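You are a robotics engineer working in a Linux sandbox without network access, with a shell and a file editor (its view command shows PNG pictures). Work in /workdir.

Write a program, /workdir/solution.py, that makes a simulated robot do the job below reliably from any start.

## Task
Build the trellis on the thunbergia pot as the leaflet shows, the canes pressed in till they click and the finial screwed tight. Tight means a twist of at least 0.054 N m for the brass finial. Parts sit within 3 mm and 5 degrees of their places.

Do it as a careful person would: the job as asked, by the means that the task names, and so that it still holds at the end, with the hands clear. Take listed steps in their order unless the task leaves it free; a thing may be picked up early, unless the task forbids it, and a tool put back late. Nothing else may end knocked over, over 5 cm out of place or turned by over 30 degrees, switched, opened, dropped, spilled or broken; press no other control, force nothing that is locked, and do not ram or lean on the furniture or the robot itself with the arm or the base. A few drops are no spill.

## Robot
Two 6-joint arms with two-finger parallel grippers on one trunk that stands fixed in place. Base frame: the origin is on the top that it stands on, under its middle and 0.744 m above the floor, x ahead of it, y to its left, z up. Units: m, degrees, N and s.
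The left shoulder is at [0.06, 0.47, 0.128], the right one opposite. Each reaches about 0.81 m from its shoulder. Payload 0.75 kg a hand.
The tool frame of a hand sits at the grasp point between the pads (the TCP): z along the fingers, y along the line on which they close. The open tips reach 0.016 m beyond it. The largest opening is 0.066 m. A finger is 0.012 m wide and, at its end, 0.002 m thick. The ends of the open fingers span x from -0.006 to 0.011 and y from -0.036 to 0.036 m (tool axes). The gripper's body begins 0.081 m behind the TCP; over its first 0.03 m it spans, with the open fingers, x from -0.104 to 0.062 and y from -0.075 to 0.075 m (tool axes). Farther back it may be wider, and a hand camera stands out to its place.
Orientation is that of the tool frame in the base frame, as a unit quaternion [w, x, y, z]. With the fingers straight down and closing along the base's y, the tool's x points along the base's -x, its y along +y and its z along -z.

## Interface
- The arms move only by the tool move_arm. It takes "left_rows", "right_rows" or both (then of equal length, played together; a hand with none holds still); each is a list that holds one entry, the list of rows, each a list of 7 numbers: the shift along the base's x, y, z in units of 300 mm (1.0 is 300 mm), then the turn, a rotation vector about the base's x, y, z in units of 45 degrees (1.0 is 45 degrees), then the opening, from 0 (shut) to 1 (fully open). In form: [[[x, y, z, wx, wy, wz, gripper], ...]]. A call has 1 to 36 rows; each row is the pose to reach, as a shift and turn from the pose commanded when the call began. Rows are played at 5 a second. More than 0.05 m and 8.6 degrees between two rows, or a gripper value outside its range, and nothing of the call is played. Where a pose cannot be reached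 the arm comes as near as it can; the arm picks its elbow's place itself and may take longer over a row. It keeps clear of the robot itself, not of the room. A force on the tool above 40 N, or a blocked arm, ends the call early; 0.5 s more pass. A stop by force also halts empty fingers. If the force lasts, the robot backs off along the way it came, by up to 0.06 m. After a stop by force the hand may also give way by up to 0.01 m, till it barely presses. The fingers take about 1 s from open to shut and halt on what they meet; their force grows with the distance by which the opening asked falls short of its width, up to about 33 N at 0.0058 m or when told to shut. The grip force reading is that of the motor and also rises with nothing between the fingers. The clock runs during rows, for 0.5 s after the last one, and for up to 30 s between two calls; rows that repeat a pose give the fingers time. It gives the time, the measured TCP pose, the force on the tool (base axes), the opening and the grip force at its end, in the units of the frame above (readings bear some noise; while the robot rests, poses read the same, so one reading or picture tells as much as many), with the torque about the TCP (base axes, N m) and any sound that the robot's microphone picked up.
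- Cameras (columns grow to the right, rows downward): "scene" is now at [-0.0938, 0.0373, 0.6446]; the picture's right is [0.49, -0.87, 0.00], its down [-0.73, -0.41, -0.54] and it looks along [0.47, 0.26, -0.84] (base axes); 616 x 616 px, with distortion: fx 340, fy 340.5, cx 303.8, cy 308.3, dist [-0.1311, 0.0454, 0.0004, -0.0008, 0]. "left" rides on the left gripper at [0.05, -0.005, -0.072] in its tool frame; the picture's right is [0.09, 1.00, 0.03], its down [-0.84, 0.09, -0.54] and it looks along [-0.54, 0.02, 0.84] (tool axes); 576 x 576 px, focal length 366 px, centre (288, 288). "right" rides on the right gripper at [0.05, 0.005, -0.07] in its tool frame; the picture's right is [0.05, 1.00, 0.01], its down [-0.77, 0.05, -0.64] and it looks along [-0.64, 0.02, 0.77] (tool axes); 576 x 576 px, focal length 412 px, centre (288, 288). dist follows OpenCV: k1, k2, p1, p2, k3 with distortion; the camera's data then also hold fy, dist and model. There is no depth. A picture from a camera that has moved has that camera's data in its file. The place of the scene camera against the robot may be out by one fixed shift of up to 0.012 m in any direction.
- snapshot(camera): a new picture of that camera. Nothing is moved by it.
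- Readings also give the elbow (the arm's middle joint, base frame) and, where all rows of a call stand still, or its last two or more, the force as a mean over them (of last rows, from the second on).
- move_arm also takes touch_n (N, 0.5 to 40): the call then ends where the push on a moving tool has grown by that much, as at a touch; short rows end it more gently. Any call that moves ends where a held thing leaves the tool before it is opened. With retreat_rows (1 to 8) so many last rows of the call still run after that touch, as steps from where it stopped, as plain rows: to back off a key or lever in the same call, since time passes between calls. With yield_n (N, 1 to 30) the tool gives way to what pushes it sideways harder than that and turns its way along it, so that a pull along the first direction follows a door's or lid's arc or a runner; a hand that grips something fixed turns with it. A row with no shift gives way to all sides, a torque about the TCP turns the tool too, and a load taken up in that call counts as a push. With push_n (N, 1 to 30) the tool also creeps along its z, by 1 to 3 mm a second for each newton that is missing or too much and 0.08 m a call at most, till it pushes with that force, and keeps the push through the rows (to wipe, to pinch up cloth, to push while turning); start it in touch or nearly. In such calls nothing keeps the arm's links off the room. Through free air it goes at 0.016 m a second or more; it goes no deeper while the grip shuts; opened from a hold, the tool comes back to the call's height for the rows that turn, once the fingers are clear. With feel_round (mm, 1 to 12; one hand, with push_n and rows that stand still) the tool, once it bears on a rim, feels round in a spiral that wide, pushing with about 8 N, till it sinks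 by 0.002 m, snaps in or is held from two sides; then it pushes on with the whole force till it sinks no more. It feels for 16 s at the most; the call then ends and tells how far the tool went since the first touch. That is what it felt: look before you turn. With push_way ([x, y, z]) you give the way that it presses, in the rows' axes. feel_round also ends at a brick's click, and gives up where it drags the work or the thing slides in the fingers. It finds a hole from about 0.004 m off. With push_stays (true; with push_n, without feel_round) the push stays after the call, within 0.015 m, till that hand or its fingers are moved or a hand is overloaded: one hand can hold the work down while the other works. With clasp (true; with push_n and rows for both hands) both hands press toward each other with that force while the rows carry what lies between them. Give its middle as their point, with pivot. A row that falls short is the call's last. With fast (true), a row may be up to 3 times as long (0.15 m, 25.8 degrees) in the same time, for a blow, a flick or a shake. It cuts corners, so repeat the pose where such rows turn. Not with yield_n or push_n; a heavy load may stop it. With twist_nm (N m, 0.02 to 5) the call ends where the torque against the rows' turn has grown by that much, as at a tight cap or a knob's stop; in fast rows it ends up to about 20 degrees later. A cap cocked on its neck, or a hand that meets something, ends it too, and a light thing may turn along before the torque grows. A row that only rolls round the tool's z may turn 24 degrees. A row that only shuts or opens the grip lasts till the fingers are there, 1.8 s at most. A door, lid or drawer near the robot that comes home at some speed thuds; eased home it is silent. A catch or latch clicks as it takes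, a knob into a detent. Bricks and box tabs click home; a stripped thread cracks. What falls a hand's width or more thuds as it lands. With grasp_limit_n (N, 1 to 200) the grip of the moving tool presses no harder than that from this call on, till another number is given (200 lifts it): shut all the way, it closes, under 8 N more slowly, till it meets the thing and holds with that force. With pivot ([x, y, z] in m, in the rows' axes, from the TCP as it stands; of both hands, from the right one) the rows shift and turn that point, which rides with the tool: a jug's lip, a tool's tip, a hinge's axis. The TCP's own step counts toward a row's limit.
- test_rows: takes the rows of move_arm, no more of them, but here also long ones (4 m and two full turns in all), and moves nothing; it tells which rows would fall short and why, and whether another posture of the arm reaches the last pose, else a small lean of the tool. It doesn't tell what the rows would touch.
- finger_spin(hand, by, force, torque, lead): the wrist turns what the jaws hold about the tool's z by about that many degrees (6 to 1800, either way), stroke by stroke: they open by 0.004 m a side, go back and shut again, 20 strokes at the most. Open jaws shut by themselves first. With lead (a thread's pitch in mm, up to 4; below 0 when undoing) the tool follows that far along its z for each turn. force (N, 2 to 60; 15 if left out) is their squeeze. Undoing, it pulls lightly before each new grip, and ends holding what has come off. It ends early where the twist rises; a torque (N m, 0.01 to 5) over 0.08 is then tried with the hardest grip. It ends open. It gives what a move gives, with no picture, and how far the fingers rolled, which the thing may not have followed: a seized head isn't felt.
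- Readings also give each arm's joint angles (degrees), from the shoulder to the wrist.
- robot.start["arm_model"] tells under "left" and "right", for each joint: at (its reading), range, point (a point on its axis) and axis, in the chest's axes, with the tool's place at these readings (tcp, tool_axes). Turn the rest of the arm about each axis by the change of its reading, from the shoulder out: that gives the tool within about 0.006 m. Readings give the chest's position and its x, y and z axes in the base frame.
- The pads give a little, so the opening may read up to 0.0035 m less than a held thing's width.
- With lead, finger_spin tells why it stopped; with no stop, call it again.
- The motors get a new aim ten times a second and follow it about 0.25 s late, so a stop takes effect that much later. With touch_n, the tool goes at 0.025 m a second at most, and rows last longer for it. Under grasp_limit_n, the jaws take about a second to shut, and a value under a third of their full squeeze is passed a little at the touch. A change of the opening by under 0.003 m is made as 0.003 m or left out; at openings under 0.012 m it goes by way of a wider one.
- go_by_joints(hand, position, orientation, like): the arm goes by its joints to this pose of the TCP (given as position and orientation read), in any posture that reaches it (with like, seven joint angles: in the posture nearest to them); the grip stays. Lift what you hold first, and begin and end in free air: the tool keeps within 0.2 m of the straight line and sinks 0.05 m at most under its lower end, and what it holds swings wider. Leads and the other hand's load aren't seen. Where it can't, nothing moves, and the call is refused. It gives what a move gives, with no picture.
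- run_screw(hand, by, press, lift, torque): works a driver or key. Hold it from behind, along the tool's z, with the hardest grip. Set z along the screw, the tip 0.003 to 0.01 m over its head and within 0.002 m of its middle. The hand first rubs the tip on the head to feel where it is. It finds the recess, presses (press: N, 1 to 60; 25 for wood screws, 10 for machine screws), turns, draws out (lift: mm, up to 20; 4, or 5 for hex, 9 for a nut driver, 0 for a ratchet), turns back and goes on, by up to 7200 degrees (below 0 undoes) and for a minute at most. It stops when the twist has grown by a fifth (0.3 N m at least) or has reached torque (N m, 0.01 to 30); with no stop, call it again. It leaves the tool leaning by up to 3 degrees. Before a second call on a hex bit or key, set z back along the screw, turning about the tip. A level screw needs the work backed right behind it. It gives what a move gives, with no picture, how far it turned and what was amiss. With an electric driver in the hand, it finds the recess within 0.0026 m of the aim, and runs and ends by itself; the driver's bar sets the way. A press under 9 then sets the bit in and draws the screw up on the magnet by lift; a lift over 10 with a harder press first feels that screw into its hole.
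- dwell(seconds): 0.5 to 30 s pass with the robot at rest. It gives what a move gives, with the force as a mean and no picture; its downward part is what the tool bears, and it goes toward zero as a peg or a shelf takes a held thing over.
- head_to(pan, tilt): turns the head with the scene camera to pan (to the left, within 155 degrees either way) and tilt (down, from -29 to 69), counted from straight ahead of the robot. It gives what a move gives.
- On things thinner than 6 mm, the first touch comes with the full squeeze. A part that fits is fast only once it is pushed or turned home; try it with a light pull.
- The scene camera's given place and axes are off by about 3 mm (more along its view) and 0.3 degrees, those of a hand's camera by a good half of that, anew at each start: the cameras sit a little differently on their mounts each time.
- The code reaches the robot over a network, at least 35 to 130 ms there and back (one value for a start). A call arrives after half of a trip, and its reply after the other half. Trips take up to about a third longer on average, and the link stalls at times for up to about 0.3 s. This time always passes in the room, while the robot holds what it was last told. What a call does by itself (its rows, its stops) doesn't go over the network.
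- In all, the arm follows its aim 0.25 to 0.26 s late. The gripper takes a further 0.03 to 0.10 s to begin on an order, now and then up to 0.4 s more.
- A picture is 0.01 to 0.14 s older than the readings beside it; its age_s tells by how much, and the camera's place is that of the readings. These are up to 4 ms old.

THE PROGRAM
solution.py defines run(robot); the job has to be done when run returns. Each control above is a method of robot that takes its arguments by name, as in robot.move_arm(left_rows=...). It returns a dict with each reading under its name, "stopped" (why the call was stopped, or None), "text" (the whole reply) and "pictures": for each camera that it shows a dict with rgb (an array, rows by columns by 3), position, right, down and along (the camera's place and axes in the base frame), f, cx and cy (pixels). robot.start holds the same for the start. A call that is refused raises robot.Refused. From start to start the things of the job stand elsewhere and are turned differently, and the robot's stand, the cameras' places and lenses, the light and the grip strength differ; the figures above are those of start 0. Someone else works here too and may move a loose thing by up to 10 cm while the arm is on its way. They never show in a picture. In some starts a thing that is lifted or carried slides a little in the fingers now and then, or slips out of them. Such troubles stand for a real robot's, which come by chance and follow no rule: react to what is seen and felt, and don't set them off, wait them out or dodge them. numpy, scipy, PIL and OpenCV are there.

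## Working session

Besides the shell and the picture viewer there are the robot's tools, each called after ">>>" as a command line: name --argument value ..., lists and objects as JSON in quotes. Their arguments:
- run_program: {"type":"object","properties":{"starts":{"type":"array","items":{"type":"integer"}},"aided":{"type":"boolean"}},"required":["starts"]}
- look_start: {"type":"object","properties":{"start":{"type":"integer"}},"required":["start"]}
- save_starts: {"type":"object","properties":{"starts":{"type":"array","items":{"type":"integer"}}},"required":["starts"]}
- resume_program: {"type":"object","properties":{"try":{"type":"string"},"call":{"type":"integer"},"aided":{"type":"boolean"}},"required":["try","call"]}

Start 0 reads:
time: 0.0
left_position: [0.2964, 0.3349, 0.2846]
left_orientation: [-0.004, 0.0, 1.0, 0.003]
left_ft_force: [-0.5, -0.9, 0.3]
left_torque: [0.0, 0.03, -0.02]
left_opening: 0.0661
left_gripper_force: 0.0
left_joint angles: [29.7, -15.2, 0.0, 95.4, 0.0, 100.5, 29.6]
left_elbow: [0.042, 0.481, 0.4331]
right_position: [0.3849, -0.3878, 0.2044]
right_orientation: [-0.004, -0.001, 1.0, -0.002]
right_ft_force: [-0.4, 0.6, -0.4]
right_torque: [0.0, 0.0, -0.02]
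right_opening: 0.0661
right_gripper_force: 0.0
right_joint angles: [14.2, -4.0, 0.0, 99.3, 0.0, 85.3, 14.0]
right_elbow: [0.0967, -0.4609, 0.431]
chest position: [-0.0, 0.0001, 0.1279]
chest axes: [[1.0, 0.0, 0.0], [0.0, 1.0, 0.0], [0.0, 0.0, 1.0]]
head pan, tilt: [29.4, 57.4]
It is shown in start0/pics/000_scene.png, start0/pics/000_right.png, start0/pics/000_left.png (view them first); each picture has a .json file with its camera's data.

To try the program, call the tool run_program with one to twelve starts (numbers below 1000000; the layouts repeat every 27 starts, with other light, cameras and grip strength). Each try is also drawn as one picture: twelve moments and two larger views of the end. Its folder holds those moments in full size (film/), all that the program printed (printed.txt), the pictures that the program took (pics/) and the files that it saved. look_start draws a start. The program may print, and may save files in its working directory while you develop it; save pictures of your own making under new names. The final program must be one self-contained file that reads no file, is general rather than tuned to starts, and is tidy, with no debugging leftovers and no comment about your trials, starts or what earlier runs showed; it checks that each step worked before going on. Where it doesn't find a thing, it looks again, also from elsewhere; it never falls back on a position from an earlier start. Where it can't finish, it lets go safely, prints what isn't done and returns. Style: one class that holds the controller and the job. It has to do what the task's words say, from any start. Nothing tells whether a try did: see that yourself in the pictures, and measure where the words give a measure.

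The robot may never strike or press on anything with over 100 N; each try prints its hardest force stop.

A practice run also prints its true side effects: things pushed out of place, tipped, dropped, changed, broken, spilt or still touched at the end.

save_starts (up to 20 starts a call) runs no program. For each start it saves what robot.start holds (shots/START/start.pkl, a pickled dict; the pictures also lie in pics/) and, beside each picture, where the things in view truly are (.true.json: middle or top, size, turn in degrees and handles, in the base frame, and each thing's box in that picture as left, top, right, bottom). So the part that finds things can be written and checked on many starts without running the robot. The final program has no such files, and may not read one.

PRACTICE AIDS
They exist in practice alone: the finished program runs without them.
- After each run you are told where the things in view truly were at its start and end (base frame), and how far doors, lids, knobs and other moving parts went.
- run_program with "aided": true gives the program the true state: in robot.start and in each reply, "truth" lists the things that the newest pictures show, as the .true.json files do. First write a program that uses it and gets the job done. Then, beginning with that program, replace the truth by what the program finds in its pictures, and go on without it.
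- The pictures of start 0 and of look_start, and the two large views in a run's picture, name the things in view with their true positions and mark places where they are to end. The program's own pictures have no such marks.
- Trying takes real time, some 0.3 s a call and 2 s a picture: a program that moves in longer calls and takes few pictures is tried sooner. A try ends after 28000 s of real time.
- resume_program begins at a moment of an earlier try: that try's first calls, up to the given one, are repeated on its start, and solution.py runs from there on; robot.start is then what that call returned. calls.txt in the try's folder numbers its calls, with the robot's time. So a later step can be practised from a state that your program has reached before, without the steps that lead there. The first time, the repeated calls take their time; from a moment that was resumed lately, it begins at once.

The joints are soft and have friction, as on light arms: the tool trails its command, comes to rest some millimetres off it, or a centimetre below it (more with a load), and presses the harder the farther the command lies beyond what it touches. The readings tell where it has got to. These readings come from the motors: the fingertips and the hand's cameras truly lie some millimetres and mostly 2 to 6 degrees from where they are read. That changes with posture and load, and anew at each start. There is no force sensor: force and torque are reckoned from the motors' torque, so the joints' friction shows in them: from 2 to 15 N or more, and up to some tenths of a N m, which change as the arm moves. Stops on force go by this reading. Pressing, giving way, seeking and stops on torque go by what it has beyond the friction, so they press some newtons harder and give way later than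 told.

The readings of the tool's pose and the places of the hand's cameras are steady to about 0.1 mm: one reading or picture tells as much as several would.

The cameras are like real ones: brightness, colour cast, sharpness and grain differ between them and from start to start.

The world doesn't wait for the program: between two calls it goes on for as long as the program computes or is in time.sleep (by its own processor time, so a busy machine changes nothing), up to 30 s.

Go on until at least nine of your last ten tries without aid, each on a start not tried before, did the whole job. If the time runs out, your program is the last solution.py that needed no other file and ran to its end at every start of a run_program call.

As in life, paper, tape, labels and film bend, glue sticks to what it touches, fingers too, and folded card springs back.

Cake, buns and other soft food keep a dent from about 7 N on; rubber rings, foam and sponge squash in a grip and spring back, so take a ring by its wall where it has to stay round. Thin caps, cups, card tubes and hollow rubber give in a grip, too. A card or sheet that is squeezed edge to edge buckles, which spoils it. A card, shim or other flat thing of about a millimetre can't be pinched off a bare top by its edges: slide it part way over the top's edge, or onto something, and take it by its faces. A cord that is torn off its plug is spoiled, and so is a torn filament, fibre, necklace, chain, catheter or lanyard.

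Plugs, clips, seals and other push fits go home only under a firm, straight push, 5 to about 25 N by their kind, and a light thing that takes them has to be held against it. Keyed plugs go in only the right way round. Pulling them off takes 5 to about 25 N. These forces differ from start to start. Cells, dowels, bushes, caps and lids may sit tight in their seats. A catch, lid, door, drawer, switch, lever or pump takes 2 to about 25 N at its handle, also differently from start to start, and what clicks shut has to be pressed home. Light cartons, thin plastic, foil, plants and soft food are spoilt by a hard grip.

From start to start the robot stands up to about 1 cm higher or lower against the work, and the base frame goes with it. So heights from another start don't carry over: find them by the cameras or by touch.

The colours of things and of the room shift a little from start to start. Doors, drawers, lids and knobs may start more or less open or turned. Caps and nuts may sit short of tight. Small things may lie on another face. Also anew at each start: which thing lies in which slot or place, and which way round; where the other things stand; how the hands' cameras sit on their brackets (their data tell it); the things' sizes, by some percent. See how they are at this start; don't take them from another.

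```bash
cd /workdir; ls -laR . | head -50; for f in start0/pics/*.json; do echo $f; cat $f; echo; done; nproc; free -g; python3 --version
```

```text
.:
total 16
drwxr-xr-x  4 agent agent 4096 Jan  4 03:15 .
drwxr-xr-x 22 root  root  4096 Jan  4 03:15 ..
drwxr-xr-x  2 agent agent 4096 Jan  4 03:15 pics
drwxr-xr-x  3 agent agent 4096 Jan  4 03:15 start0

./pics:
total 8
drwxr-xr-x 2 agent agent 4096 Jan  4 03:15 .
drwxr-xr-x 4 agent agent 4096 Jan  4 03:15 ..

./start0:
total 12
drwxr-xr-x 3 agent agent 4096 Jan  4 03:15 .
drwxr-xr-x 4 agent agent 4096 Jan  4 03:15 ..
drwxr-xr-x 2 agent agent 4096 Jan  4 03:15 pics

./start0/pics:
total 1248
drwxr-xr-x 2 agent agent   4096 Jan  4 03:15 .
drwxr-xr-x 3 agent agent   4096 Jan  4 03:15 ..
-rw-r--r-- 1 agent agent    197 Jan  1  1970 000_left.json
-rw-r--r-- 1 agent agent 376665 Jan  1  1970 000_left.png
-rw-r--r-- 1 agent agent    198 Jan  1  1970 000_right.json
-rw-r--r-- 1 agent agent 368212 Jan  1  1970 000_right.png
-rw-r--r-- 1 agent agent    278 Jan  1  1970 000_scene.json
-rw-r--r-- 1 agent agent 508612 Jan  1  1970 000_scene.png
start0/pics/000_left.json
{"position": [0.2462, 0.3297, 0.3563], "right": [-0.0856, 0.996, -0.0241], "down": [0.8423, 0.0852, 0.5321], "along": [0.532, 0.0252, -0.8463], "f": 366.3, "cx": 288.0, "cy": 288.0, "age_s": 0.014}
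start0/pics/000_right.json
{"position": [0.3345, -0.3824, 0.2756], "right": [-0.05, 0.9986, -0.0159], "down": [0.7712, 0.0487, 0.6347], "along": [0.6347, 0.0194, -0.7726], "f": 412.1, "cx": 288.0, "cy": 288.0, "age_s": 0.041}
start0/pics/000_scene.json
{"position": [-0.0938, 0.0373, 0.6446], "right": [0.4909, -0.8712, 0.0], "down": [-0.7336, -0.4133, -0.5394], "along": [0.4699, 0.2648, -0.8421], "f": 340.0, "cx": 303.8, "cy": 308.3, "fy": 340.5, "dist": [-0.1311, 0.0454, 0.0004, -0.0008, 0], "model": "radial", "age_s": 0.036}
2
               total        used        free      shared  buff/cache   available
Mem:               3           0           3           0           0           3
Swap:              0           0           0
Python 3.13.15
```

View /workdir/start0/pics/000_scene.png

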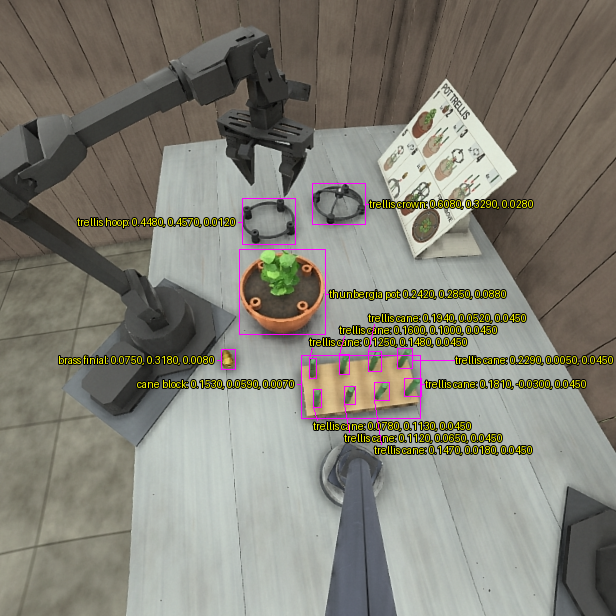

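View /workdir/start0/pics/000_left.png

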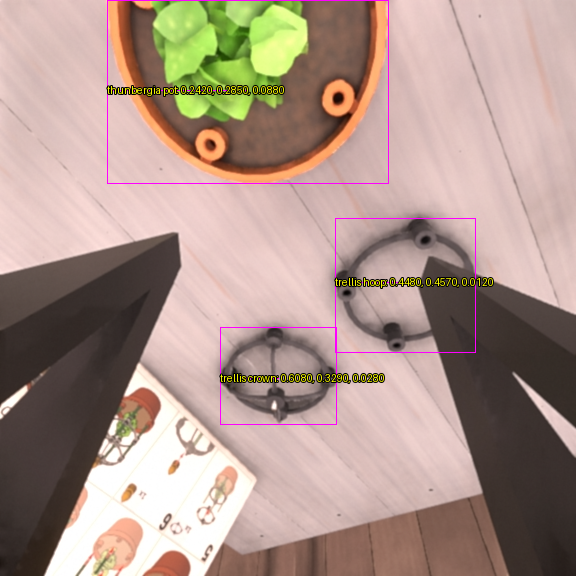

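View /workdir/start0/pics/000_right.png

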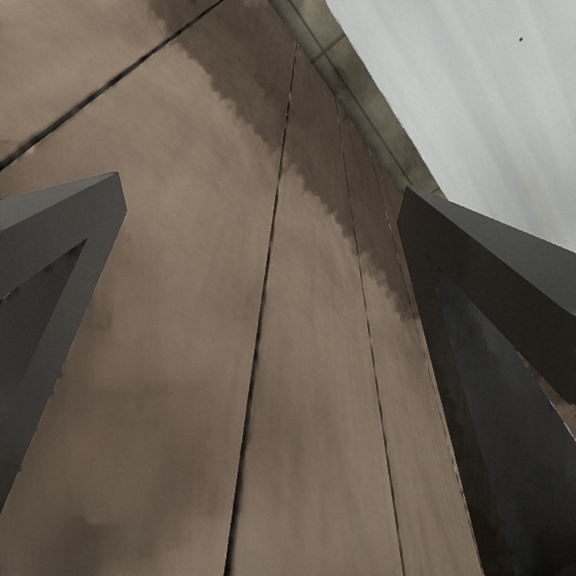

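>>> save_starts --starts '[0,1,2,3,4,5,6,7,8,9,10,11,12,13,14,15,16,17,18,19]'

```text
shots/0: start.pkl, pics/000_scene.true.json, pics/000_right.true.json, pics/000_left.true.json
shots/1: start.pkl, pics/000_scene.true.json, pics/000_right.true.json, pics/000_left.true.json
shots/2: start.pkl, pics/000_scene.true.json, pics/000_right.true.json, pics/000_left.true.json
shots/3: start.pkl, pics/000_scene.true.json, pics/000_right.true.json, pics/000_left.true.json
shots/4: start.pkl, pics/000_scene.true.json, pics/000_right.true.json, pics/000_left.true.json
shots/5: start.pkl, pics/000_scene.true.json, pics/000_right.true.json, pics/000_left.true.json
shots/6: start.pkl, pics/000_scene.true.json, pics/000_right.true.json, pics/000_left.true.json
shots/7: start.pkl, pics/000_scene.true.json, pics/000_right.true.json, pics/000_left.true.json
shots/8: start.pkl, pics/000_scene.true.json, pics/000_right.true.json, pics/000_left.true.json
shots/9: start.pkl, pics/000_scene.true.json, pics/000_right.true.json, pics/000_left.true.json
shots/10: start.pkl, pics/000_scene.true.json, pics/000_right.true.json, pics/000_left.true.json
shots/11: start.pkl, pics/000_scene.true.json, pics/000_right.true.json, pics/000_left.true.json
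shots/12: start.pkl, pics/000_scene.true.json, pics/000_right.true.json, pics/000_left.true.json
shots/13: start.pkl, pics/000_scene.true.json, pics/000_right.true.json, pics/000_left.true.json
shots/14: start.pkl, pics/000_scene.true.json, pics/000_right.true.json, pics/000_left.true.json
shots/15: start.pkl, pics/000_scene.true.json, pics/000_right.true.json, pics/000_left.true.json
shots/16: start.pkl, pics/000_scene.true.json, pics/000_right.true.json, pics/000_left.true.json
shots/17: start.pkl, pics/000_scene.true.json, pics/000_right.true.json, pics/000_left.true.json
shots/18: start.pkl, pics/000_scene.true.json, pics/000_right.true.json, pics/000_left.true.json
shots/19: start.pkl, pics/000_scene.true.json, pics/000_right.true.json, pics/000_left.true.json
```

>>> look_start --start 1

```text
time: 0.0
left_position: [0.3537, 0.4451, 0.2773]
left_orientation: [-0.005, 0.001, 1.0, 0.001]
left_ft_force: [0.2, 0.4, 0.7]
left_torque: [-0.01, 0.01, 0.01]
left_opening: 0.066
left_gripper_force: 0.1
left_joint angles: [4.9, -11.2, 0.0, 93.0, -0.1, 98.9, 4.8]
left_elbow: [0.06, 0.4702, 0.4339]
right_position: [0.2933, -0.4108, 0.3256]
right_orientation: [-0.004, -0.001, 1.0, 0.0]
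right_ft_force: [-0.5, 0.5, -0.2]
right_torque: [0.0, 0.02, 0.01]
right_opening: 0.066
right_gripper_force: 0.0
right_joint angles: [14.2, -19.2, 0.0, 90.9, 0.1, 108.8, 14.1]
right_elbow: [0.019, -0.4799, 0.431]
chest position: [-0.0001, 0.0, 0.128]
chest axes: [[1.0, 0.0, 0.0], [0.0, 1.0, 0.0], [0.0, 0.0, 1.0]]
head pan, tilt: [20.5, 61.6]
pictures: runs/002_start1/pics/000_scene.png, runs/002_start1/pics/000_right.png, runs/002_start1/pics/000_left.png
```

```bash
cd /workdir; ls shots/0 shots/0/pics; cat shots/0/pics/000_scene.true.json; echo; python3 -c "
import pickle
d=pickle.load(open('shots/0/start.pkl','rb'))
for k,v in d.items():
    if k=='pictures':
        for c,p in v.items(): print(c,{a:(b if a!='rgb' else b.shape) for a,b in p.items()})
    else: print(k,repr(v))
"; python3 -c "
import cv2,scipy,numpy,PIL; print(cv2.__version__,scipy.__version__,numpy.__version__)"; pip list 2>/dev/null
```

```text
shots/0:
pics
start.pkl

shots/0/pics:
000_left.json
000_left.png
000_left.true.json
000_right.json
000_right.png
000_right.true.json
000_scene.json
000_scene.png
000_scene.true.json
{"time_s": 0.0, "things": [{"name": "thunbergia pot", "centre": [0.242, 0.285, 0.088], "size": [0.175, 0.175, 0.183], "yaw": -156.0, "tilt": 0, "foot_top_z": [-0.004, 0.18], "box": [239, 249, 325, 334]}, {"name": "trellis hoop", "centre": [0.448, 0.457, 0.012], "size": [0.143, 0.143, 0.031], "yaw": -132.0, "tilt": 0, "foot_top_z": [-0.004, 0.027], "box": [242, 198, 295, 244]}, {"name": "trellis crown", "centre": [0.608, 0.329, 0.028], "size": [0.143, 0.143, 0.064], "yaw": 143.0, "tilt": 0, "foot_top_z": [-0.004, 0.06], "box": [312, 183, 365, 224]}, {"name": "trellis cane", "centre": [0.125, 0.148, 0.045], "size": [0.012, 0.012, 0.086], "yaw": 84.0, "tilt": 0, "foot_top_z": [0.002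, 0.088], "box": [309, 358, 316, 378]}, {"name": "trellis cane", "centre": [0.16, 0.1, 0.045], "size": [0.012, 0.012, 0.086], "yaw": -147.0, "tilt": 0, "foot_top_z": [0.002, 0.088], "box": [339, 354, 349, 374]}, {"name": "trellis cane", "centre": [0.194, 0.052, 0.045], "size": [0.012, 0.012, 0.086], "yaw": 93.0, "tilt": 0, "foot_top_z": [0.002, 0.088], "box": [368, 351, 381, 371]}, {"name": "trellis cane", "centre": [0.229, 0.005, 0.045], "size": [0.012, 0.012, 0.086], "yaw": 106.0, "tilt": 0, "foot_top_z": [0.002, 0.088], "box": [397, 348, 412, 368]}, {"name": "trellis cane", "centre": [0.078, 0.113, 0.045], "size": [0.012, 0.012, 0.086], "yaw": -50.0, "tilt": 0, "foot_top_z": [0.002, 0.088], "box": [313, 389, 321, 407]}, {"name": "trellis cane", "centre": [0.112, 0.065, 0.045], "size": [0.012, 0.012, 0.086], "yaw": -164.0, "tilt": 0, "foot_top_z": [0.002, 0.088], "box": [344, 386, 355, 404]}, {"name": "trellis cane", "centre": [0.147, 0.018, 0.045], "size": [0.012, 0.012, 0.086], "yaw": 132.0, "tilt": 0, "foot_top_z": [0.002, 0.088], "box": [374, 382, 389, 400]}, {"name": "trellis cane", "centre": [0.181, -0.03, 0.045], "size": [0.012, 0.012, 0.086], "yaw": 164.0, "tilt": 0, "foot_top_z": [0.002, 0.088], "box": [404, 378, 421, 396]}, {"name": "brass finial", "centre": [0.075, 0.318, 0.008], "size": [0.024, 0.024, 0.039], "yaw": 59.0, "tilt": 90, "foot_top_z": [-0.004, 0.02], "box": [221, 349, 235, 369]}, {"name": "cane block", "centre": [0.153, 0.059, 0.007], "size": [0.098, 0.216, 0.021], "yaw": -144.0, "tilt": 0, "foot_top_z": [-0.004, 0.017], "box": [301, 355, 420, 418]}]}
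stopped None
text 'time: 0.0\nleft_position: [0.2964, 0.3349, 0.2846]\nleft_orientation: [-0.004, 0.0, 1.0, 0.003]\nleft_ft_force: [-0.5, -0.9, 0.3]\nleft_torque: [0.0, 0.03, -0.02]\nleft_opening: 0.0661\nleft_gripper_force: 0.0\nleft_joint angles: [29.7, -15.2, 0.0, 95.4, 0.0, 100.5, 29.6]\nleft_elbow: [0.042, 0.481, 0.4331]\nright_position: [0.3849, -0.3878, 0.2044]\nright_orientation: [-0.004, -0.001, 1.0, -0.002]\nright_ft_force: [-0.4, 0.6, -0.4]\nright_torque: [0.0, 0.0, -0.02]\nright_opening: 0.0661\nright_gripper_force: 0.0\nright_joint angles: [14.2, -4.0, 0.0, 99.3, 0.0, 85.3, 14.0]\nright_elbow: [0.0967, -0.4609, 0.431]\nchest position: [-0.0, 0.0001, 0.1279]\nchest axes: [[1.0, 0.0, 0.0], [0.0, 1.0, 0.0], [0.0, 0.0, 1.0]]\nhead pan, tilt: [29.4, 57.4]'
time 0.0
left_position [0.2964, 0.3349, 0.2846]
left_orientation [-0.004, 0.0, 1.0, 0.003]
left_ft_force [-0.5, -0.9, 0.3]
left_torque [0.0, 0.03, -0.02]
left_opening 0.0661
left_gripper_force 0.0
left_joint angles [29.7, -15.2, 0.0, 95.4, 0.0, 100.5, 29.6]
left_elbow [0.042, 0.481, 0.4331]
right_position [0.3849, -0.3878, 0.2044]
right_orientation [-0.004, -0.001, 1.0, -0.002]
right_ft_force [-0.4, 0.6, -0.4]
right_torque [0.0, 0.0, -0.02]
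right_opening 0.0661
right_gripper_force 0.0
right_joint angles [14.2, -4.0, 0.0, 99.3, 0.0, 85.3, 14.0]
right_elbow [0.0967, -0.4609, 0.431]
chest position [-0.0, 0.0001, 0.1279]
chest axes [[1.0, 0.0, 0.0], [0.0, 1.0, 0.0], [0.0, 0.0, 1.0]]
head pan, tilt [29.4, 57.4]
scene {'position': array([-0.0938,  0.0373,  0.6446]), 'right': array([ 0.4909, -0.8712,  0.    ]), 'down': array([-0.7336, -0.4133, -0.5394]), 'along': array([ 0.4699,  0.2648, -0.8421]), 'f': 340.0, 'cx': 303.8, 'cy': 308.3, 'fy': 340.5, 'dist': array([-0.1311,  0.0454,  0.0004, -0.0008,  0.    ]), 'model': 'radial', 'age_s': 0.036, 'rgb': (616, 616, 3)}
right {'position': array([ 0.3345, -0.3824,  0.2756]), 'right': array([-0.05  ,  0.9986, -0.0159]), 'down': array([0.7712, 0.0487, 0.6347]), 'along': array([ 0.6347,  0.0194, -0.7726]), 'f': 412.1, 'cx': 288.0, 'cy': 288.0, 'age_s': 0.041, 'rgb': (576, 576, 3)}
left {'position': array([0.2462, 0.3297, 0.3563]), 'right': array([-0.0856,  0.996 , -0.0241]), 'down': array([0.8423, 0.0852, 0.5321]), 'along': array([ 0.532 ,  0.0252, -0.8463]), 'f': 366.3, 'cx': 288.0, 'cy': 288.0, 'age_s': 0.014, 'rgb': (576, 576, 3)}
arm_model {'left': {'at': [29.71, -15.21, 0.0, 95.4, 0.03, 100.45, 29.64], 'range': [[-175.0, 175.0], [-104.0, 70.0], [0.0, 0.0], [2.0, 178.0], [-175.0, 175.0], [-105.0, 126.0], [-175.0, 175.0]], 'point': [[0.06, 0.47, -0.048], [0.06, 0.47, 0.0], [0.06, 0.47, 0.0], [0.0415, 0.4805, 0.3051], [0.2127, 0.3829, 0.3392], [0.2983, 0.334, 0.3563], [0.2973, 0.3346, 0.2515]], 'axis': [[0.0, 0.0, -1.0], [0.4956, 0.8685, 0.0], [0.0, 0.0, 0.0], [0.4956, 0.8685, 0.0], [-0.8558, 0.4884, -0.1704], [0.4957, 0.8685, -0.0004], [0.0099, -0.0052, 0.9999]], 'slides': [False, False, False, False, False, False, False], 'tcp': [0.2964, 0.335, 0.1565], 'tool_axes': [[-1.0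, 0.0004, 0.0092], [0.0005, 1.0, 0.0052], [-0.0092, 0.0052, -0.9999]]}, 'right': {'at': [14.19, -4.03, 0.0, 99.25, -0.03, 85.31, 14.03], 'range': [[-175.0, 175.0], [-104.0, 70.0], [0.0, 0.0], [2.0, 178.0], [-175.0, 175.0], [-105.0, 126.0], [-175.0, 175.0]], 'point': [[0.06, -0.47, -0.048], [0.06, -0.47, 0.0], [0.06, -0.47, 0.0], [0.0971, -0.4606, 0.3035], [0.2902, -0.4118, 0.2853], [0.3868, -0.3873, 0.2762], [0.3858, -0.3876, 0.1715]], 'axis': [[0.0, 0.0, 1.0], [-0.2452, 0.9695, 0.0], [0.0, 0.0, 0.0], [-0.2452, 0.9695, 0.0], [0.9654, 0.2442, -0.091], [-0.2453, 0.9695, -0.0004], [-0.0089, -0.0027, -1.0]], 'slides': [False, False, False, False, False, False, False], 'tcp': [0.3851, -0.3879, 0.0765], 'tool_axes': [[-1.0, -0.0021, 0.0081], [-0.0021, 1.0, -0.0027], [-0.0081, -0.0027, -1.0]]}}
4.12.0 1.16.1 2.3.5
```

View /workdir/runs/002_start1/pics/000_scene.png

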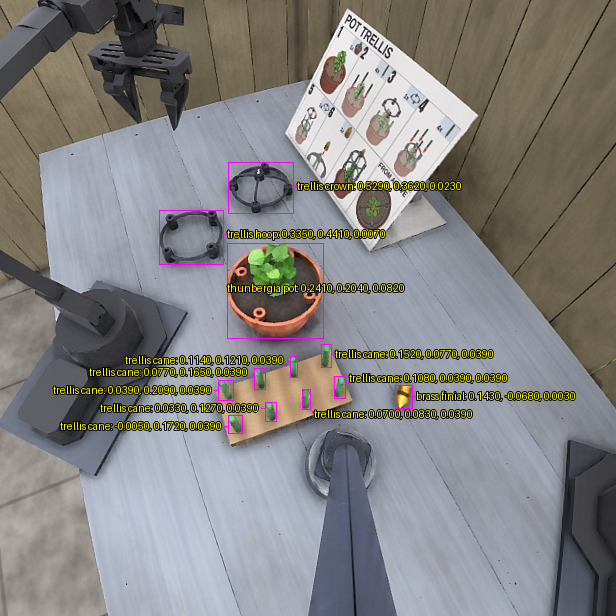

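>>> save_starts --starts '[20,21,22,23,24,25,26]'

```text
shots/20: start.pkl, pics/000_scene.true.json, pics/000_right.true.json, pics/000_left.true.json
shots/21: start.pkl, pics/000_scene.true.json, pics/000_right.true.json, pics/000_left.true.json
shots/22: start.pkl, pics/000_scene.true.json, pics/000_right.true.json, pics/000_left.true.json
shots/23: start.pkl, pics/000_scene.true.json, pics/000_right.true.json, pics/000_left.true.json
shots/24: start.pkl, pics/000_scene.true.json, pics/000_right.true.json, pics/000_left.true.json
shots/25: start.pkl, pics/000_scene.true.json, pics/000_right.true.json, pics/000_left.true.json
shots/26: start.pkl, pics/000_scene.true.json, pics/000_right.true.json, pics/000_left.true.json
```

```bash
cd /workdir; mkdir -p dev; cat > dev/layouts.py <<'E'
import json,pickle,numpy as np,cv2,sys
ims=[]
for s in range(27):
    d=pickle.load(open(f'shots/{s}/start.pkl','rb'))
    T=json.load(open(f'shots/{s}/pics/000_scene.true.json'))['things']
    out=f'{s:2d} '
    nc=0
    for t in T:
        if t['name']=='trellis cane': nc+=1; cs=t['size']; cz=t['foot_top_z']; continue
        out+=f"| {t['name'].split()[1][:5]} {t['centre'][0]:.2f},{t['centre'][1]:.2f} y{t['yaw']:.0f} "
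        if 'fin' in t['name']: out+=f"t{t['tilt']} "
    print(out,nc,d['head pan, tilt'])
    print('     ',[ (t['name'].split()[1][:3],t['size'],t['foot_top_z']) for t in T if t['name']!='trellis cane'],cs,cz)
    im=d['pictures']['scene']['rgb'].copy()
    cv2.putText(im,str(s),(10,40),0,1.2,(255,255,0),2)
    ims.append(im)
for k in range(3):
    m=np.vstack([np.hstack(ims[k*9+i*3:k*9+i*3+3]) for i in range(3)])
    cv2.imwrite(f'dev/m{k}.png',m[...,::-1])
E
python3 dev/layouts.py
```

```text
 0 | pot 0.24,0.28 y-156 | hoop 0.45,0.46 y-132 | crown 0.61,0.33 y143 | finia 0.07,0.32 y59 t90 | block 0.15,0.06 y-144  8 [29.4, 57.4]
      [('pot', [0.175, 0.175, 0.183], [-0.004, 0.18]), ('hoo', [0.143, 0.143, 0.031], [-0.004, 0.027]), ('cro', [0.143, 0.143, 0.064], [-0.004, 0.06]), ('fin', [0.024, 0.024, 0.039], [-0.004, 0.02]), ('blo', [0.098, 0.216, 0.021], [-0.004, 0.017])] [0.012, 0.012, 0.086] [0.002, 0.088]
 1 | pot 0.24,0.20 y-136 | hoop 0.34,0.44 y116 | crown 0.53,0.36 y59 | finia 0.14,-0.07 y-106 t90  8 [20.5, 61.6]
      [('pot', [0.172, 0.172, 0.181], [-0.009, 0.172]), ('hoo', [0.141, 0.141, 0.03], [-0.009, 0.022]), ('cro', [0.141, 0.141, 0.063], [-0.009, 0.054]), ('fin', [0.023, 0.023, 0.039], [-0.009, 0.015])] [0.012, 0.012, 0.084] [-0.003, 0.082]
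 2 | pot 0.21,0.33 y155 | hoop 0.35,0.12 y22 | crown 0.52,0.32 y-154 | finia 0.33,-0.01 y24 t90 | block 0.12,0.15 y-141  8 [29.3, 56.6]
      [('pot', [0.174, 0.174, 0.183], [-0.005, 0.178]), ('hoo', [0.143, 0.143, 0.031], [-0.005, 0.026]), ('cro', [0.143, 0.143, 0.064], [-0.005, 0.059]), ('fin', [0.024, 0.024, 0.039], [-0.005, 0.019]), ('blo', [0.098, 0.216, 0.021], [-0.005, 0.016])] [0.012, 0.012, 0.086] [0.001, 0.087]
 3 | pot 0.35,0.15 y23 | hoop 0.43,0.47 y152 | crown 0.55,0.27 y160 | finia 0.14,-0.10 y14 t90 | block 0.08,0.08 y-136  8 [17.9, 59.9]
      [('pot', [0.172, 0.172, 0.18], [-0.003, 0.177]), ('hoo', [0.14, 0.14, 0.03], [-0.003, 0.027]), ('cro', [0.14, 0.14, 0.063], [-0.003, 0.059]), ('fin', [0.023, 0.023, 0.039], [-0.003, 0.02]), ('blo', [0.096, 0.212, 0.021], [-0.003, 0.017])] [0.012, 0.012, 0.084] [0.002, 0.087]Traceback (most recent call last):
  File "/workdir/dev/layouts.py", line 10, in <module>
    out+=f"| {t['name'].split()[1][:5]} {t['centre'][0]:.2f},{t['centre'][1]:.2f} y{t['yaw']:.0f} "
              ~~~~~~~~~~~~~~~~~^^^
IndexError: list index out of range
```

```bash
cd /workdir; sed -i "s/split()\[1\]/split()[-1]/g" dev/layouts.py; python3 dev/layouts.py
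```

```text
 0 | pot 0.24,0.28 y-156 | hoop 0.45,0.46 y-132 | crown 0.61,0.33 y143 | finia 0.07,0.32 y59 t90 | block 0.15,0.06 y-144  8 [29.4, 57.4]
      [('pot', [0.175, 0.175, 0.183], [-0.004, 0.18]), ('hoo', [0.143, 0.143, 0.031], [-0.004, 0.027]), ('cro', [0.143, 0.143, 0.064], [-0.004, 0.06]), ('fin', [0.024, 0.024, 0.039], [-0.004, 0.02]), ('blo', [0.098, 0.216, 0.021], [-0.004, 0.017])] [0.012, 0.012, 0.086] [0.002, 0.088]
 1 | pot 0.24,0.20 y-136 | hoop 0.34,0.44 y116 | crown 0.53,0.36 y59 | finia 0.14,-0.07 y-106 t90  8 [20.5, 61.6]
      [('pot', [0.172, 0.172, 0.181], [-0.009, 0.172]), ('hoo', [0.141, 0.141, 0.03], [-0.009, 0.022]), ('cro', [0.141, 0.141, 0.063], [-0.009, 0.054]), ('fin', [0.023, 0.023, 0.039], [-0.009, 0.015])] [0.012, 0.012, 0.084] [-0.003, 0.082]
 2 | pot 0.21,0.33 y155 | hoop 0.35,0.12 y22 | crown 0.52,0.32 y-154 | finia 0.33,-0.01 y24 t90 | block 0.12,0.15 y-141  8 [29.3, 56.6]
      [('pot', [0.174, 0.174, 0.183], [-0.005, 0.178]), ('hoo', [0.143, 0.143, 0.031], [-0.005, 0.026]), ('cro', [0.143, 0.143, 0.064], [-0.005, 0.059]), ('fin', [0.024, 0.024, 0.039], [-0.005, 0.019]), ('blo', [0.098, 0.216, 0.021], [-0.005, 0.016])] [0.012, 0.012, 0.086] [0.001, 0.087]
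 3 | pot 0.35,0.15 y23 | hoop 0.43,0.47 y152 | crown 0.55,0.27 y160 | finia 0.14,-0.10 y14 t90 | block 0.08,0.08 y-136  8 [17.9, 59.9]
      [('pot', [0.172, 0.172, 0.18], [-0.003, 0.177]), ('hoo', [0.14, 0.14, 0.03], [-0.003, 0.027]), ('cro', [0.14, 0.14, 0.063], [-0.003, 0.059]), ('fin', [0.023, 0.023, 0.039], [-0.003, 0.02]), ('blo', [0.096, 0.212, 0.021], [-0.003, 0.017])] [0.012, 0.012, 0.084] [0.002, 0.087]
 4 | pot 0.19,0.17 y7 | hoop 0.36,0.40 y-14 | crown 0.50,0.17 y136 | finia 0.04,-0.14 y-1 t90 | block 0.18,-0.06 y-135 | leafl 0.70,0.09 y-131  8 [15.7, 58.8]
      [('pot', [0.175, 0.175, 0.184], [-0.001, 0.182]), ('hoo', [0.143, 0.143, 0.031], [-0.001, 0.03]), ('cro', [0.143, 0.143, 0.064], [-0.001, 0.063]), ('fin', [0.024, 0.024, 0.039], [-0.001, 0.022]), ('blo', [0.098, 0.216, 0.021], [-0.001, 0.02]), ('lea', [0.444, 0.204, 0.28], [-0.001, 0.279])] [0.012, 0.012, 0.086] [0.005, 0.091]
 5 | pot 0.27,0.06 y-82 | hoop 0.21,0.34 y-87 | crown 0.39,0.35 y55 | finia 0.39,-0.19 y180 t90 | block 0.21,-0.17 y-82 | leafl 0.61,0.36 y-92  8 [10.2, 53.7]
      [('pot', [0.176, 0.176, 0.184], [-0.009, 0.175]), ('hoo', [0.144, 0.144, 0.031], [-0.009, 0.022]), ('cro', [0.144, 0.144, 0.064], [-0.009, 0.055]), ('fin', [0.024, 0.024, 0.039], [-0.009, 0.015]), ('blo', [0.099, 0.217, 0.021], [-0.009, 0.012]), ('lea', [0.39, 0.179, 0.246], [-0.009, 0.237])] [0.012, 0.012, 0.086] [-0.003, 0.083]
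 6 | pot 0.30,0.15 y43 | hoop 0.34,0.49 y22 | crown 0.55,0.27 y-117 | finia 0.10,0.29 y-15 t90 | block 0.18,0.04 y-142  8 [20.8, 56.3]
      [('pot', [0.164, 0.164, 0.173], [-0.006, 0.166]), ('hoo', [0.135, 0.135, 0.029], [-0.006, 0.023]), ('cro', [0.135, 0.135, 0.06], [-0.006, 0.054]), ('fin', [0.022, 0.022, 0.037], [-0.006, 0.016]), ('blo', [0.092, 0.203, 0.02], [-0.006, 0.014])] [0.011, 0.011, 0.081] [-0.001, 0.08]
 7 | pot 0.26,0.04 y-95 | hoop 0.02,0.27 y-9 | crown 0.25,0.35 y-10 | finia 0.33,-0.08 y-56 t90 | block 0.14,-0.18 y-82  8 [14.5, 60.9]
      [('pot', [0.167, 0.167, 0.176], [-0.003, 0.172]), ('hoo', [0.137, 0.137, 0.03], [-0.003, 0.026]), ('cro', [0.137, 0.137, 0.061], [-0.003, 0.058]), ('fin', [0.023, 0.023, 0.038], [-0.003, 0.019]), ('blo', [0.094, 0.206, 0.02], [-0.003, 0.017])] [0.011, 0.011, 0.082] [0.002, 0.084]
 8 | pot 0.26,0.22 y118 | hoop 0.35,0.47 y-11 | crown 0.54,0.28 y19 | finia 0.12,-0.10 y-109 t90 | block 0.17,0.03 y-136  8 [25.7, 58.7]
      [('pot', [0.165, 0.165, 0.174], [-0.005, 0.169]), ('hoo', [0.135, 0.135, 0.029], [-0.005, 0.024]), ('cro', [0.135, 0.135, 0.06], [-0.005, 0.055]), ('fin', [0.022, 0.022, 0.037], [-0.005, 0.017]), ('blo', [0.093, 0.204, 0.02], [-0.005, 0.015])] [0.011, 0.011, 0.081] [0.001, 0.082]
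 9 | pot 0.30,0.06 y103 | hoop 0.10,0.26 y-123 | crown 0.45,0.29 y10 | finia 0.07,-0.11 y173 t90 | block 0.25,-0.11 y-90 | leafl 0.64,0.40 y-91  8 [23.2, 62.7]
      [('pot', [0.173, 0.173, 0.182], [-0.007, 0.175]), ('hoo', [0.142, 0.142, 0.031], [-0.007, 0.024]), ('cro', [0.142, 0.142, 0.063], [-0.007, 0.057]), ('fin', [0.023, 0.023, 0.039], [-0.007, 0.017]), ('blo', [0.097, 0.214, 0.021], [-0.007, 0.014]), ('lea', [0.42, 0.193, 0.265], [-0.007, 0.259])] [0.012, 0.012, 0.085] [-0.001, 0.084]
10 | pot 0.20,0.32 y143 | hoop 0.53,0.43 y36 | crown 0.41,0.19 y-91 | finia 0.35,0.04 y120 t90  8 [24.2, 59.5]
      [('pot', [0.174, 0.174, 0.183], [-0.002, 0.181]), ('hoo', [0.143, 0.143, 0.031], [-0.002, 0.029]), ('cro', [0.143, 0.143, 0.064], [-0.002, 0.062]), ('fin', [0.023, 0.023, 0.039], [-0.002, 0.022])] [0.012, 0.012, 0.086] [0.004, 0.09]
11 | pot 0.26,0.21 y31 | hoop 0.30,0.45 y-46 | crown 0.55,0.26 y117 | finia -0.11,0.08 y-130 t90  8 [29.9, 64.7]
      [('pot', [0.167, 0.167, 0.176], [-0.005, 0.171]), ('hoo', [0.137, 0.137, 0.03], [-0.005, 0.025]), ('cro', [0.137, 0.137, 0.061], [-0.005, 0.056]), ('fin', [0.023, 0.023, 0.038], [-0.005, 0.018])] [0.011, 0.011, 0.082] [0.001, 0.083]
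12 | pot 0.24,-0.01 y163 | hoop 0.14,0.20 y-20 | crown 0.43,0.19 y-21 | finia 0.22,-0.28 y-155 t90 | block 0.25,-0.20 y-118 | leafl 0.70,0.22 y-96  8 [12.1, 64.1]
      [('pot', [0.173, 0.173, 0.182], [-0.01, 0.172]), ('hoo', [0.142, 0.142, 0.031], [-0.01, 0.021]), ('cro', [0.142, 0.142, 0.063], [-0.01, 0.054]), ('fin', [0.023, 0.023, 0.039], [-0.01, 0.014]), ('blo', [0.097, 0.214, 0.021], [-0.01, 0.011]), ('lea', [0.441, 0.202, 0.278], [-0.01, 0.269])] [0.012, 0.012, 0.085] [-0.004, 0.081]
13 | pot 0.22,0.25 y142 | hoop 0.41,0.39 y-88 | crown 0.53,0.27 y-138 | finia -0.07,0.09 y-74 t90 | block 0.17,0.00 y-152  8 [13.9, 60.7]
      [('pot', [0.169, 0.169, 0.178], [-0.001, 0.177]), ('hoo', [0.139, 0.139, 0.03], [-0.001, 0.029]), ('cro', [0.139, 0.139, 0.062], [-0.001, 0.06]), ('fin', [0.023, 0.023, 0.038], [-0.001, 0.021]), ('blo', [0.095, 0.209, 0.02], [-0.001, 0.019])] [0.011, 0.011, 0.083] [0.004, 0.088]
14 | pot 0.27,0.11 y-124 | hoop 0.18,0.32 y-151 | crown 0.41,0.40 y129 | finia 0.12,-0.04 y159 t90 | block 0.31,-0.18 y-75 | leafl 0.67,0.35 y-81  8 [10.9, 54.4]
      [('pot', [0.172, 0.172, 0.181], [-0.007, 0.174]), ('hoo', [0.141, 0.141, 0.03], [-0.007, 0.023]), ('cro', [0.141, 0.141, 0.063], [-0.007, 0.055]), ('fin', [0.023, 0.023, 0.039], [-0.007, 0.016]), ('blo', [0.097, 0.213, 0.021], [-0.007, 0.013]), ('lea', [0.4, 0.183, 0.253], [-0.007, 0.245])] [0.012, 0.012, 0.085] [-0.002, 0.083]
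15 | pot 0.15,0.06 y84 | hoop 0.04,0.28 y96 | crown 0.31,0.41 y129 | finia 0.33,-0.01 y83 t90 | leafl 0.54,0.41 y-90 | block 0.14,-0.15 y-74  8 [15.9, 58.6]
      [('pot', [0.169, 0.169, 0.178], [-0.003, 0.175]), ('hoo', [0.138, 0.138, 0.03], [-0.003, 0.027]), ('cro', [0.138, 0.138, 0.062], [-0.003, 0.059]), ('fin', [0.023, 0.023, 0.038], [-0.003, 0.02]), ('lea', [0.413, 0.19, 0.261], [-0.003, 0.258]), ('blo', [0.095, 0.209, 0.02], [-0.003, 0.017])] [0.011, 0.011, 0.083] [0.003, 0.086]
16 | pot 0.24,0.11 y-64 | hoop 0.10,0.27 y164 | crown 0.31,0.27 y-175 | finia 0.03,0.09 y46 t90 | block 0.28,-0.09 y-96  8 [18.9, 66.7]
      [('pot', [0.168, 0.168, 0.177], [-0.005, 0.172]), ('hoo', [0.138, 0.138, 0.03], [-0.005, 0.024]), ('cro', [0.138, 0.138, 0.062], [-0.005, 0.056]), ('fin', [0.023, 0.023, 0.038], [-0.005, 0.017]), ('blo', [0.095, 0.208, 0.02], [-0.005, 0.015])] [0.011, 0.011, 0.083] [0.0, 0.083]
17 | pot 0.25,0.19 y35 | hoop 0.33,0.44 y147 | crown 0.47,0.28 y-59 | finia 0.12,-0.12 y-164 t90  8 [15.5, 61.2]
      [('pot', [0.172, 0.172, 0.181], [-0.003, 0.178]), ('hoo', [0.141, 0.141, 0.031], [-0.003, 0.027]), ('cro', [0.141, 0.141, 0.063], [-0.003, 0.06]), ('fin', [0.023, 0.023, 0.039], [-0.003, 0.02])] [0.012, 0.012, 0.085] [0.002, 0.087]
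18 | pot 0.24,0.24 y-1 | hoop 0.43,0.41 y56 | crown 0.49,0.17 y165 | finia 0.17,-0.07 y41 t90  8 [16.4, 49.2]
      [('pot', [0.178, 0.178, 0.187], [-0.008, 0.179]), ('hoo', [0.146, 0.146, 0.031], [-0.008, 0.024]), ('cro', [0.146, 0.146, 0.065], [-0.008, 0.057]), ('fin', [0.024, 0.024, 0.04], [-0.008, 0.016])] [0.012, 0.012, 0.087] [-0.002, 0.086]
19 | pot 0.26,0.06 y154 | hoop 0.23,0.31 y170 | crown 0.45,0.24 y155 | finia 0.42,-0.16 y-134 t90 | block 0.24,-0.17 y-55  8 [6.9, 59.5]
      [('pot', [0.17, 0.17, 0.178], [-0.006, 0.172]), ('hoo', [0.139, 0.139, 0.03], [-0.006, 0.024]), ('cro', [0.139, 0.139, 0.062], [-0.006, 0.056]), ('fin', [0.023, 0.023, 0.038], [-0.006, 0.017]), ('blo', [0.095, 0.21, 0.02], [-0.006, 0.014])] [0.011, 0.011, 0.083] [-0.001, 0.083]
20 | pot 0.36,0.09 y135 | hoop 0.37,0.54 y141 | crown 0.53,0.30 y142 | finia -0.04,0.06 y-125 t90 | block 0.11,0.10 y-131  8 [19.4, 63.5]
      [('pot', [0.175, 0.175, 0.183], [-0.004, 0.179]), ('hoo', [0.143, 0.143, 0.031], [-0.004, 0.027]), ('cro', [0.143, 0.143, 0.064], [-0.004, 0.06]), ('fin', [0.024, 0.024, 0.039], [-0.004, 0.019]), ('blo', [0.098, 0.216, 0.021], [-0.004, 0.017])] [0.012, 0.012, 0.086] [0.002, 0.088]
21 | pot 0.34,0.10 y134 | hoop 0.31,0.51 y5 | crown 0.52,0.18 y54 | finia 0.01,0.20 y-105 t90 | block 0.20,0.02 y-153  8 [30.9, 59.9]
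      [('pot', [0.176, 0.176, 0.185], [-0.003, 0.182]), ('hoo', [0.144, 0.144, 0.031], [-0.003, 0.028]), ('cro', [0.144, 0.144, 0.064], [-0.003, 0.062]), ('fin', [0.024, 0.024, 0.04], [-0.003, 0.021]), ('blo', [0.099, 0.218, 0.021], [-0.003, 0.019])] [0.012, 0.012, 0.087] [0.003, 0.09]
22 | pot 0.38,0.15 y-116 | hoop 0.49,0.45 y-99 | crown 0.62,0.26 y126 | finia 0.24,0.11 y65 t90 | block 0.10,0.11 y-132  8 [15.4, 59.0]
      [('pot', [0.176, 0.176, 0.185], [-0.005, 0.18]), ('hoo', [0.144, 0.144, 0.031], [-0.005, 0.026]), ('cro', [0.144, 0.144, 0.064], [-0.005, 0.059]), ('fin', [0.024, 0.024, 0.04], [-0.005, 0.018]), ('blo', [0.099, 0.218, 0.021], [-0.005, 0.016])] [0.012, 0.012, 0.087] [0.001, 0.087]
23 | pot 0.26,0.06 y-102 | hoop 0.25,0.26 y-3 | crown 0.42,0.36 y20 | finia 0.35,-0.22 y125 t90 | block 0.23,-0.12 y-92  8 [8.9, 58.9]
      [('pot', [0.177, 0.177, 0.186], [-0.002, 0.184]), ('hoo', [0.145, 0.145, 0.031], [-0.002, 0.029]), ('cro', [0.145, 0.145, 0.065], [-0.002, 0.062]), ('fin', [0.024, 0.024, 0.04], [-0.002, 0.022]), ('blo', [0.1, 0.219, 0.021], [-0.002, 0.019])] [0.012, 0.012, 0.087] [0.004, 0.091]
24 | pot 0.38,0.08 y-165 | hoop 0.25,0.24 y43 | crown 0.43,0.44 y-50 | finia 0.33,-0.11 y-4 t90 | block 0.13,0.07 y-152  8 [14.2, 60.0]
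      [('pot', [0.166, 0.166, 0.174], [-0.007, 0.167]), ('hoo', [0.136, 0.136, 0.029], [-0.007, 0.022]), ('cro', [0.136, 0.136, 0.061], [-0.007, 0.053]), ('fin', [0.022, 0.022, 0.037], [-0.007, 0.015]), ('blo', [0.093, 0.205, 0.02], [-0.007, 0.013])] [0.011, 0.011, 0.082] [-0.002, 0.08]
25 | pot 0.21,0.29 y-167 | hoop 0.38,0.48 y131 | crown 0.53,0.33 y82 | finia 0.14,-0.07 y148 t90  8 [24.1, 61.0]
      [('pot', [0.171, 0.171, 0.18], [-0.004, 0.176]), ('hoo', [0.14, 0.14, 0.03], [-0.004, 0.027]), ('cro', [0.14, 0.14, 0.063], [-0.004, 0.059]), ('fin', [0.023, 0.023, 0.039], [-0.004, 0.019])] [0.012, 0.012, 0.084] [0.002, 0.086]
26 | pot 0.21,0.32 y-116 | hoop 0.50,0.51 y39 | crown 0.43,0.25 y118 | finia 0.34,0.09 y153 t90  8 [32.5, 60.4]
      [('pot', [0.177, 0.177, 0.186], [-0.001, 0.184]), ('hoo', [0.145, 0.145, 0.031], [-0.001, 0.03]), ('cro', [0.145, 0.145, 0.065], [-0.001, 0.063]), ('fin', [0.024, 0.024, 0.04], [-0.001, 0.022])] [0.012, 0.012, 0.087] [0.005, 0.092]
```

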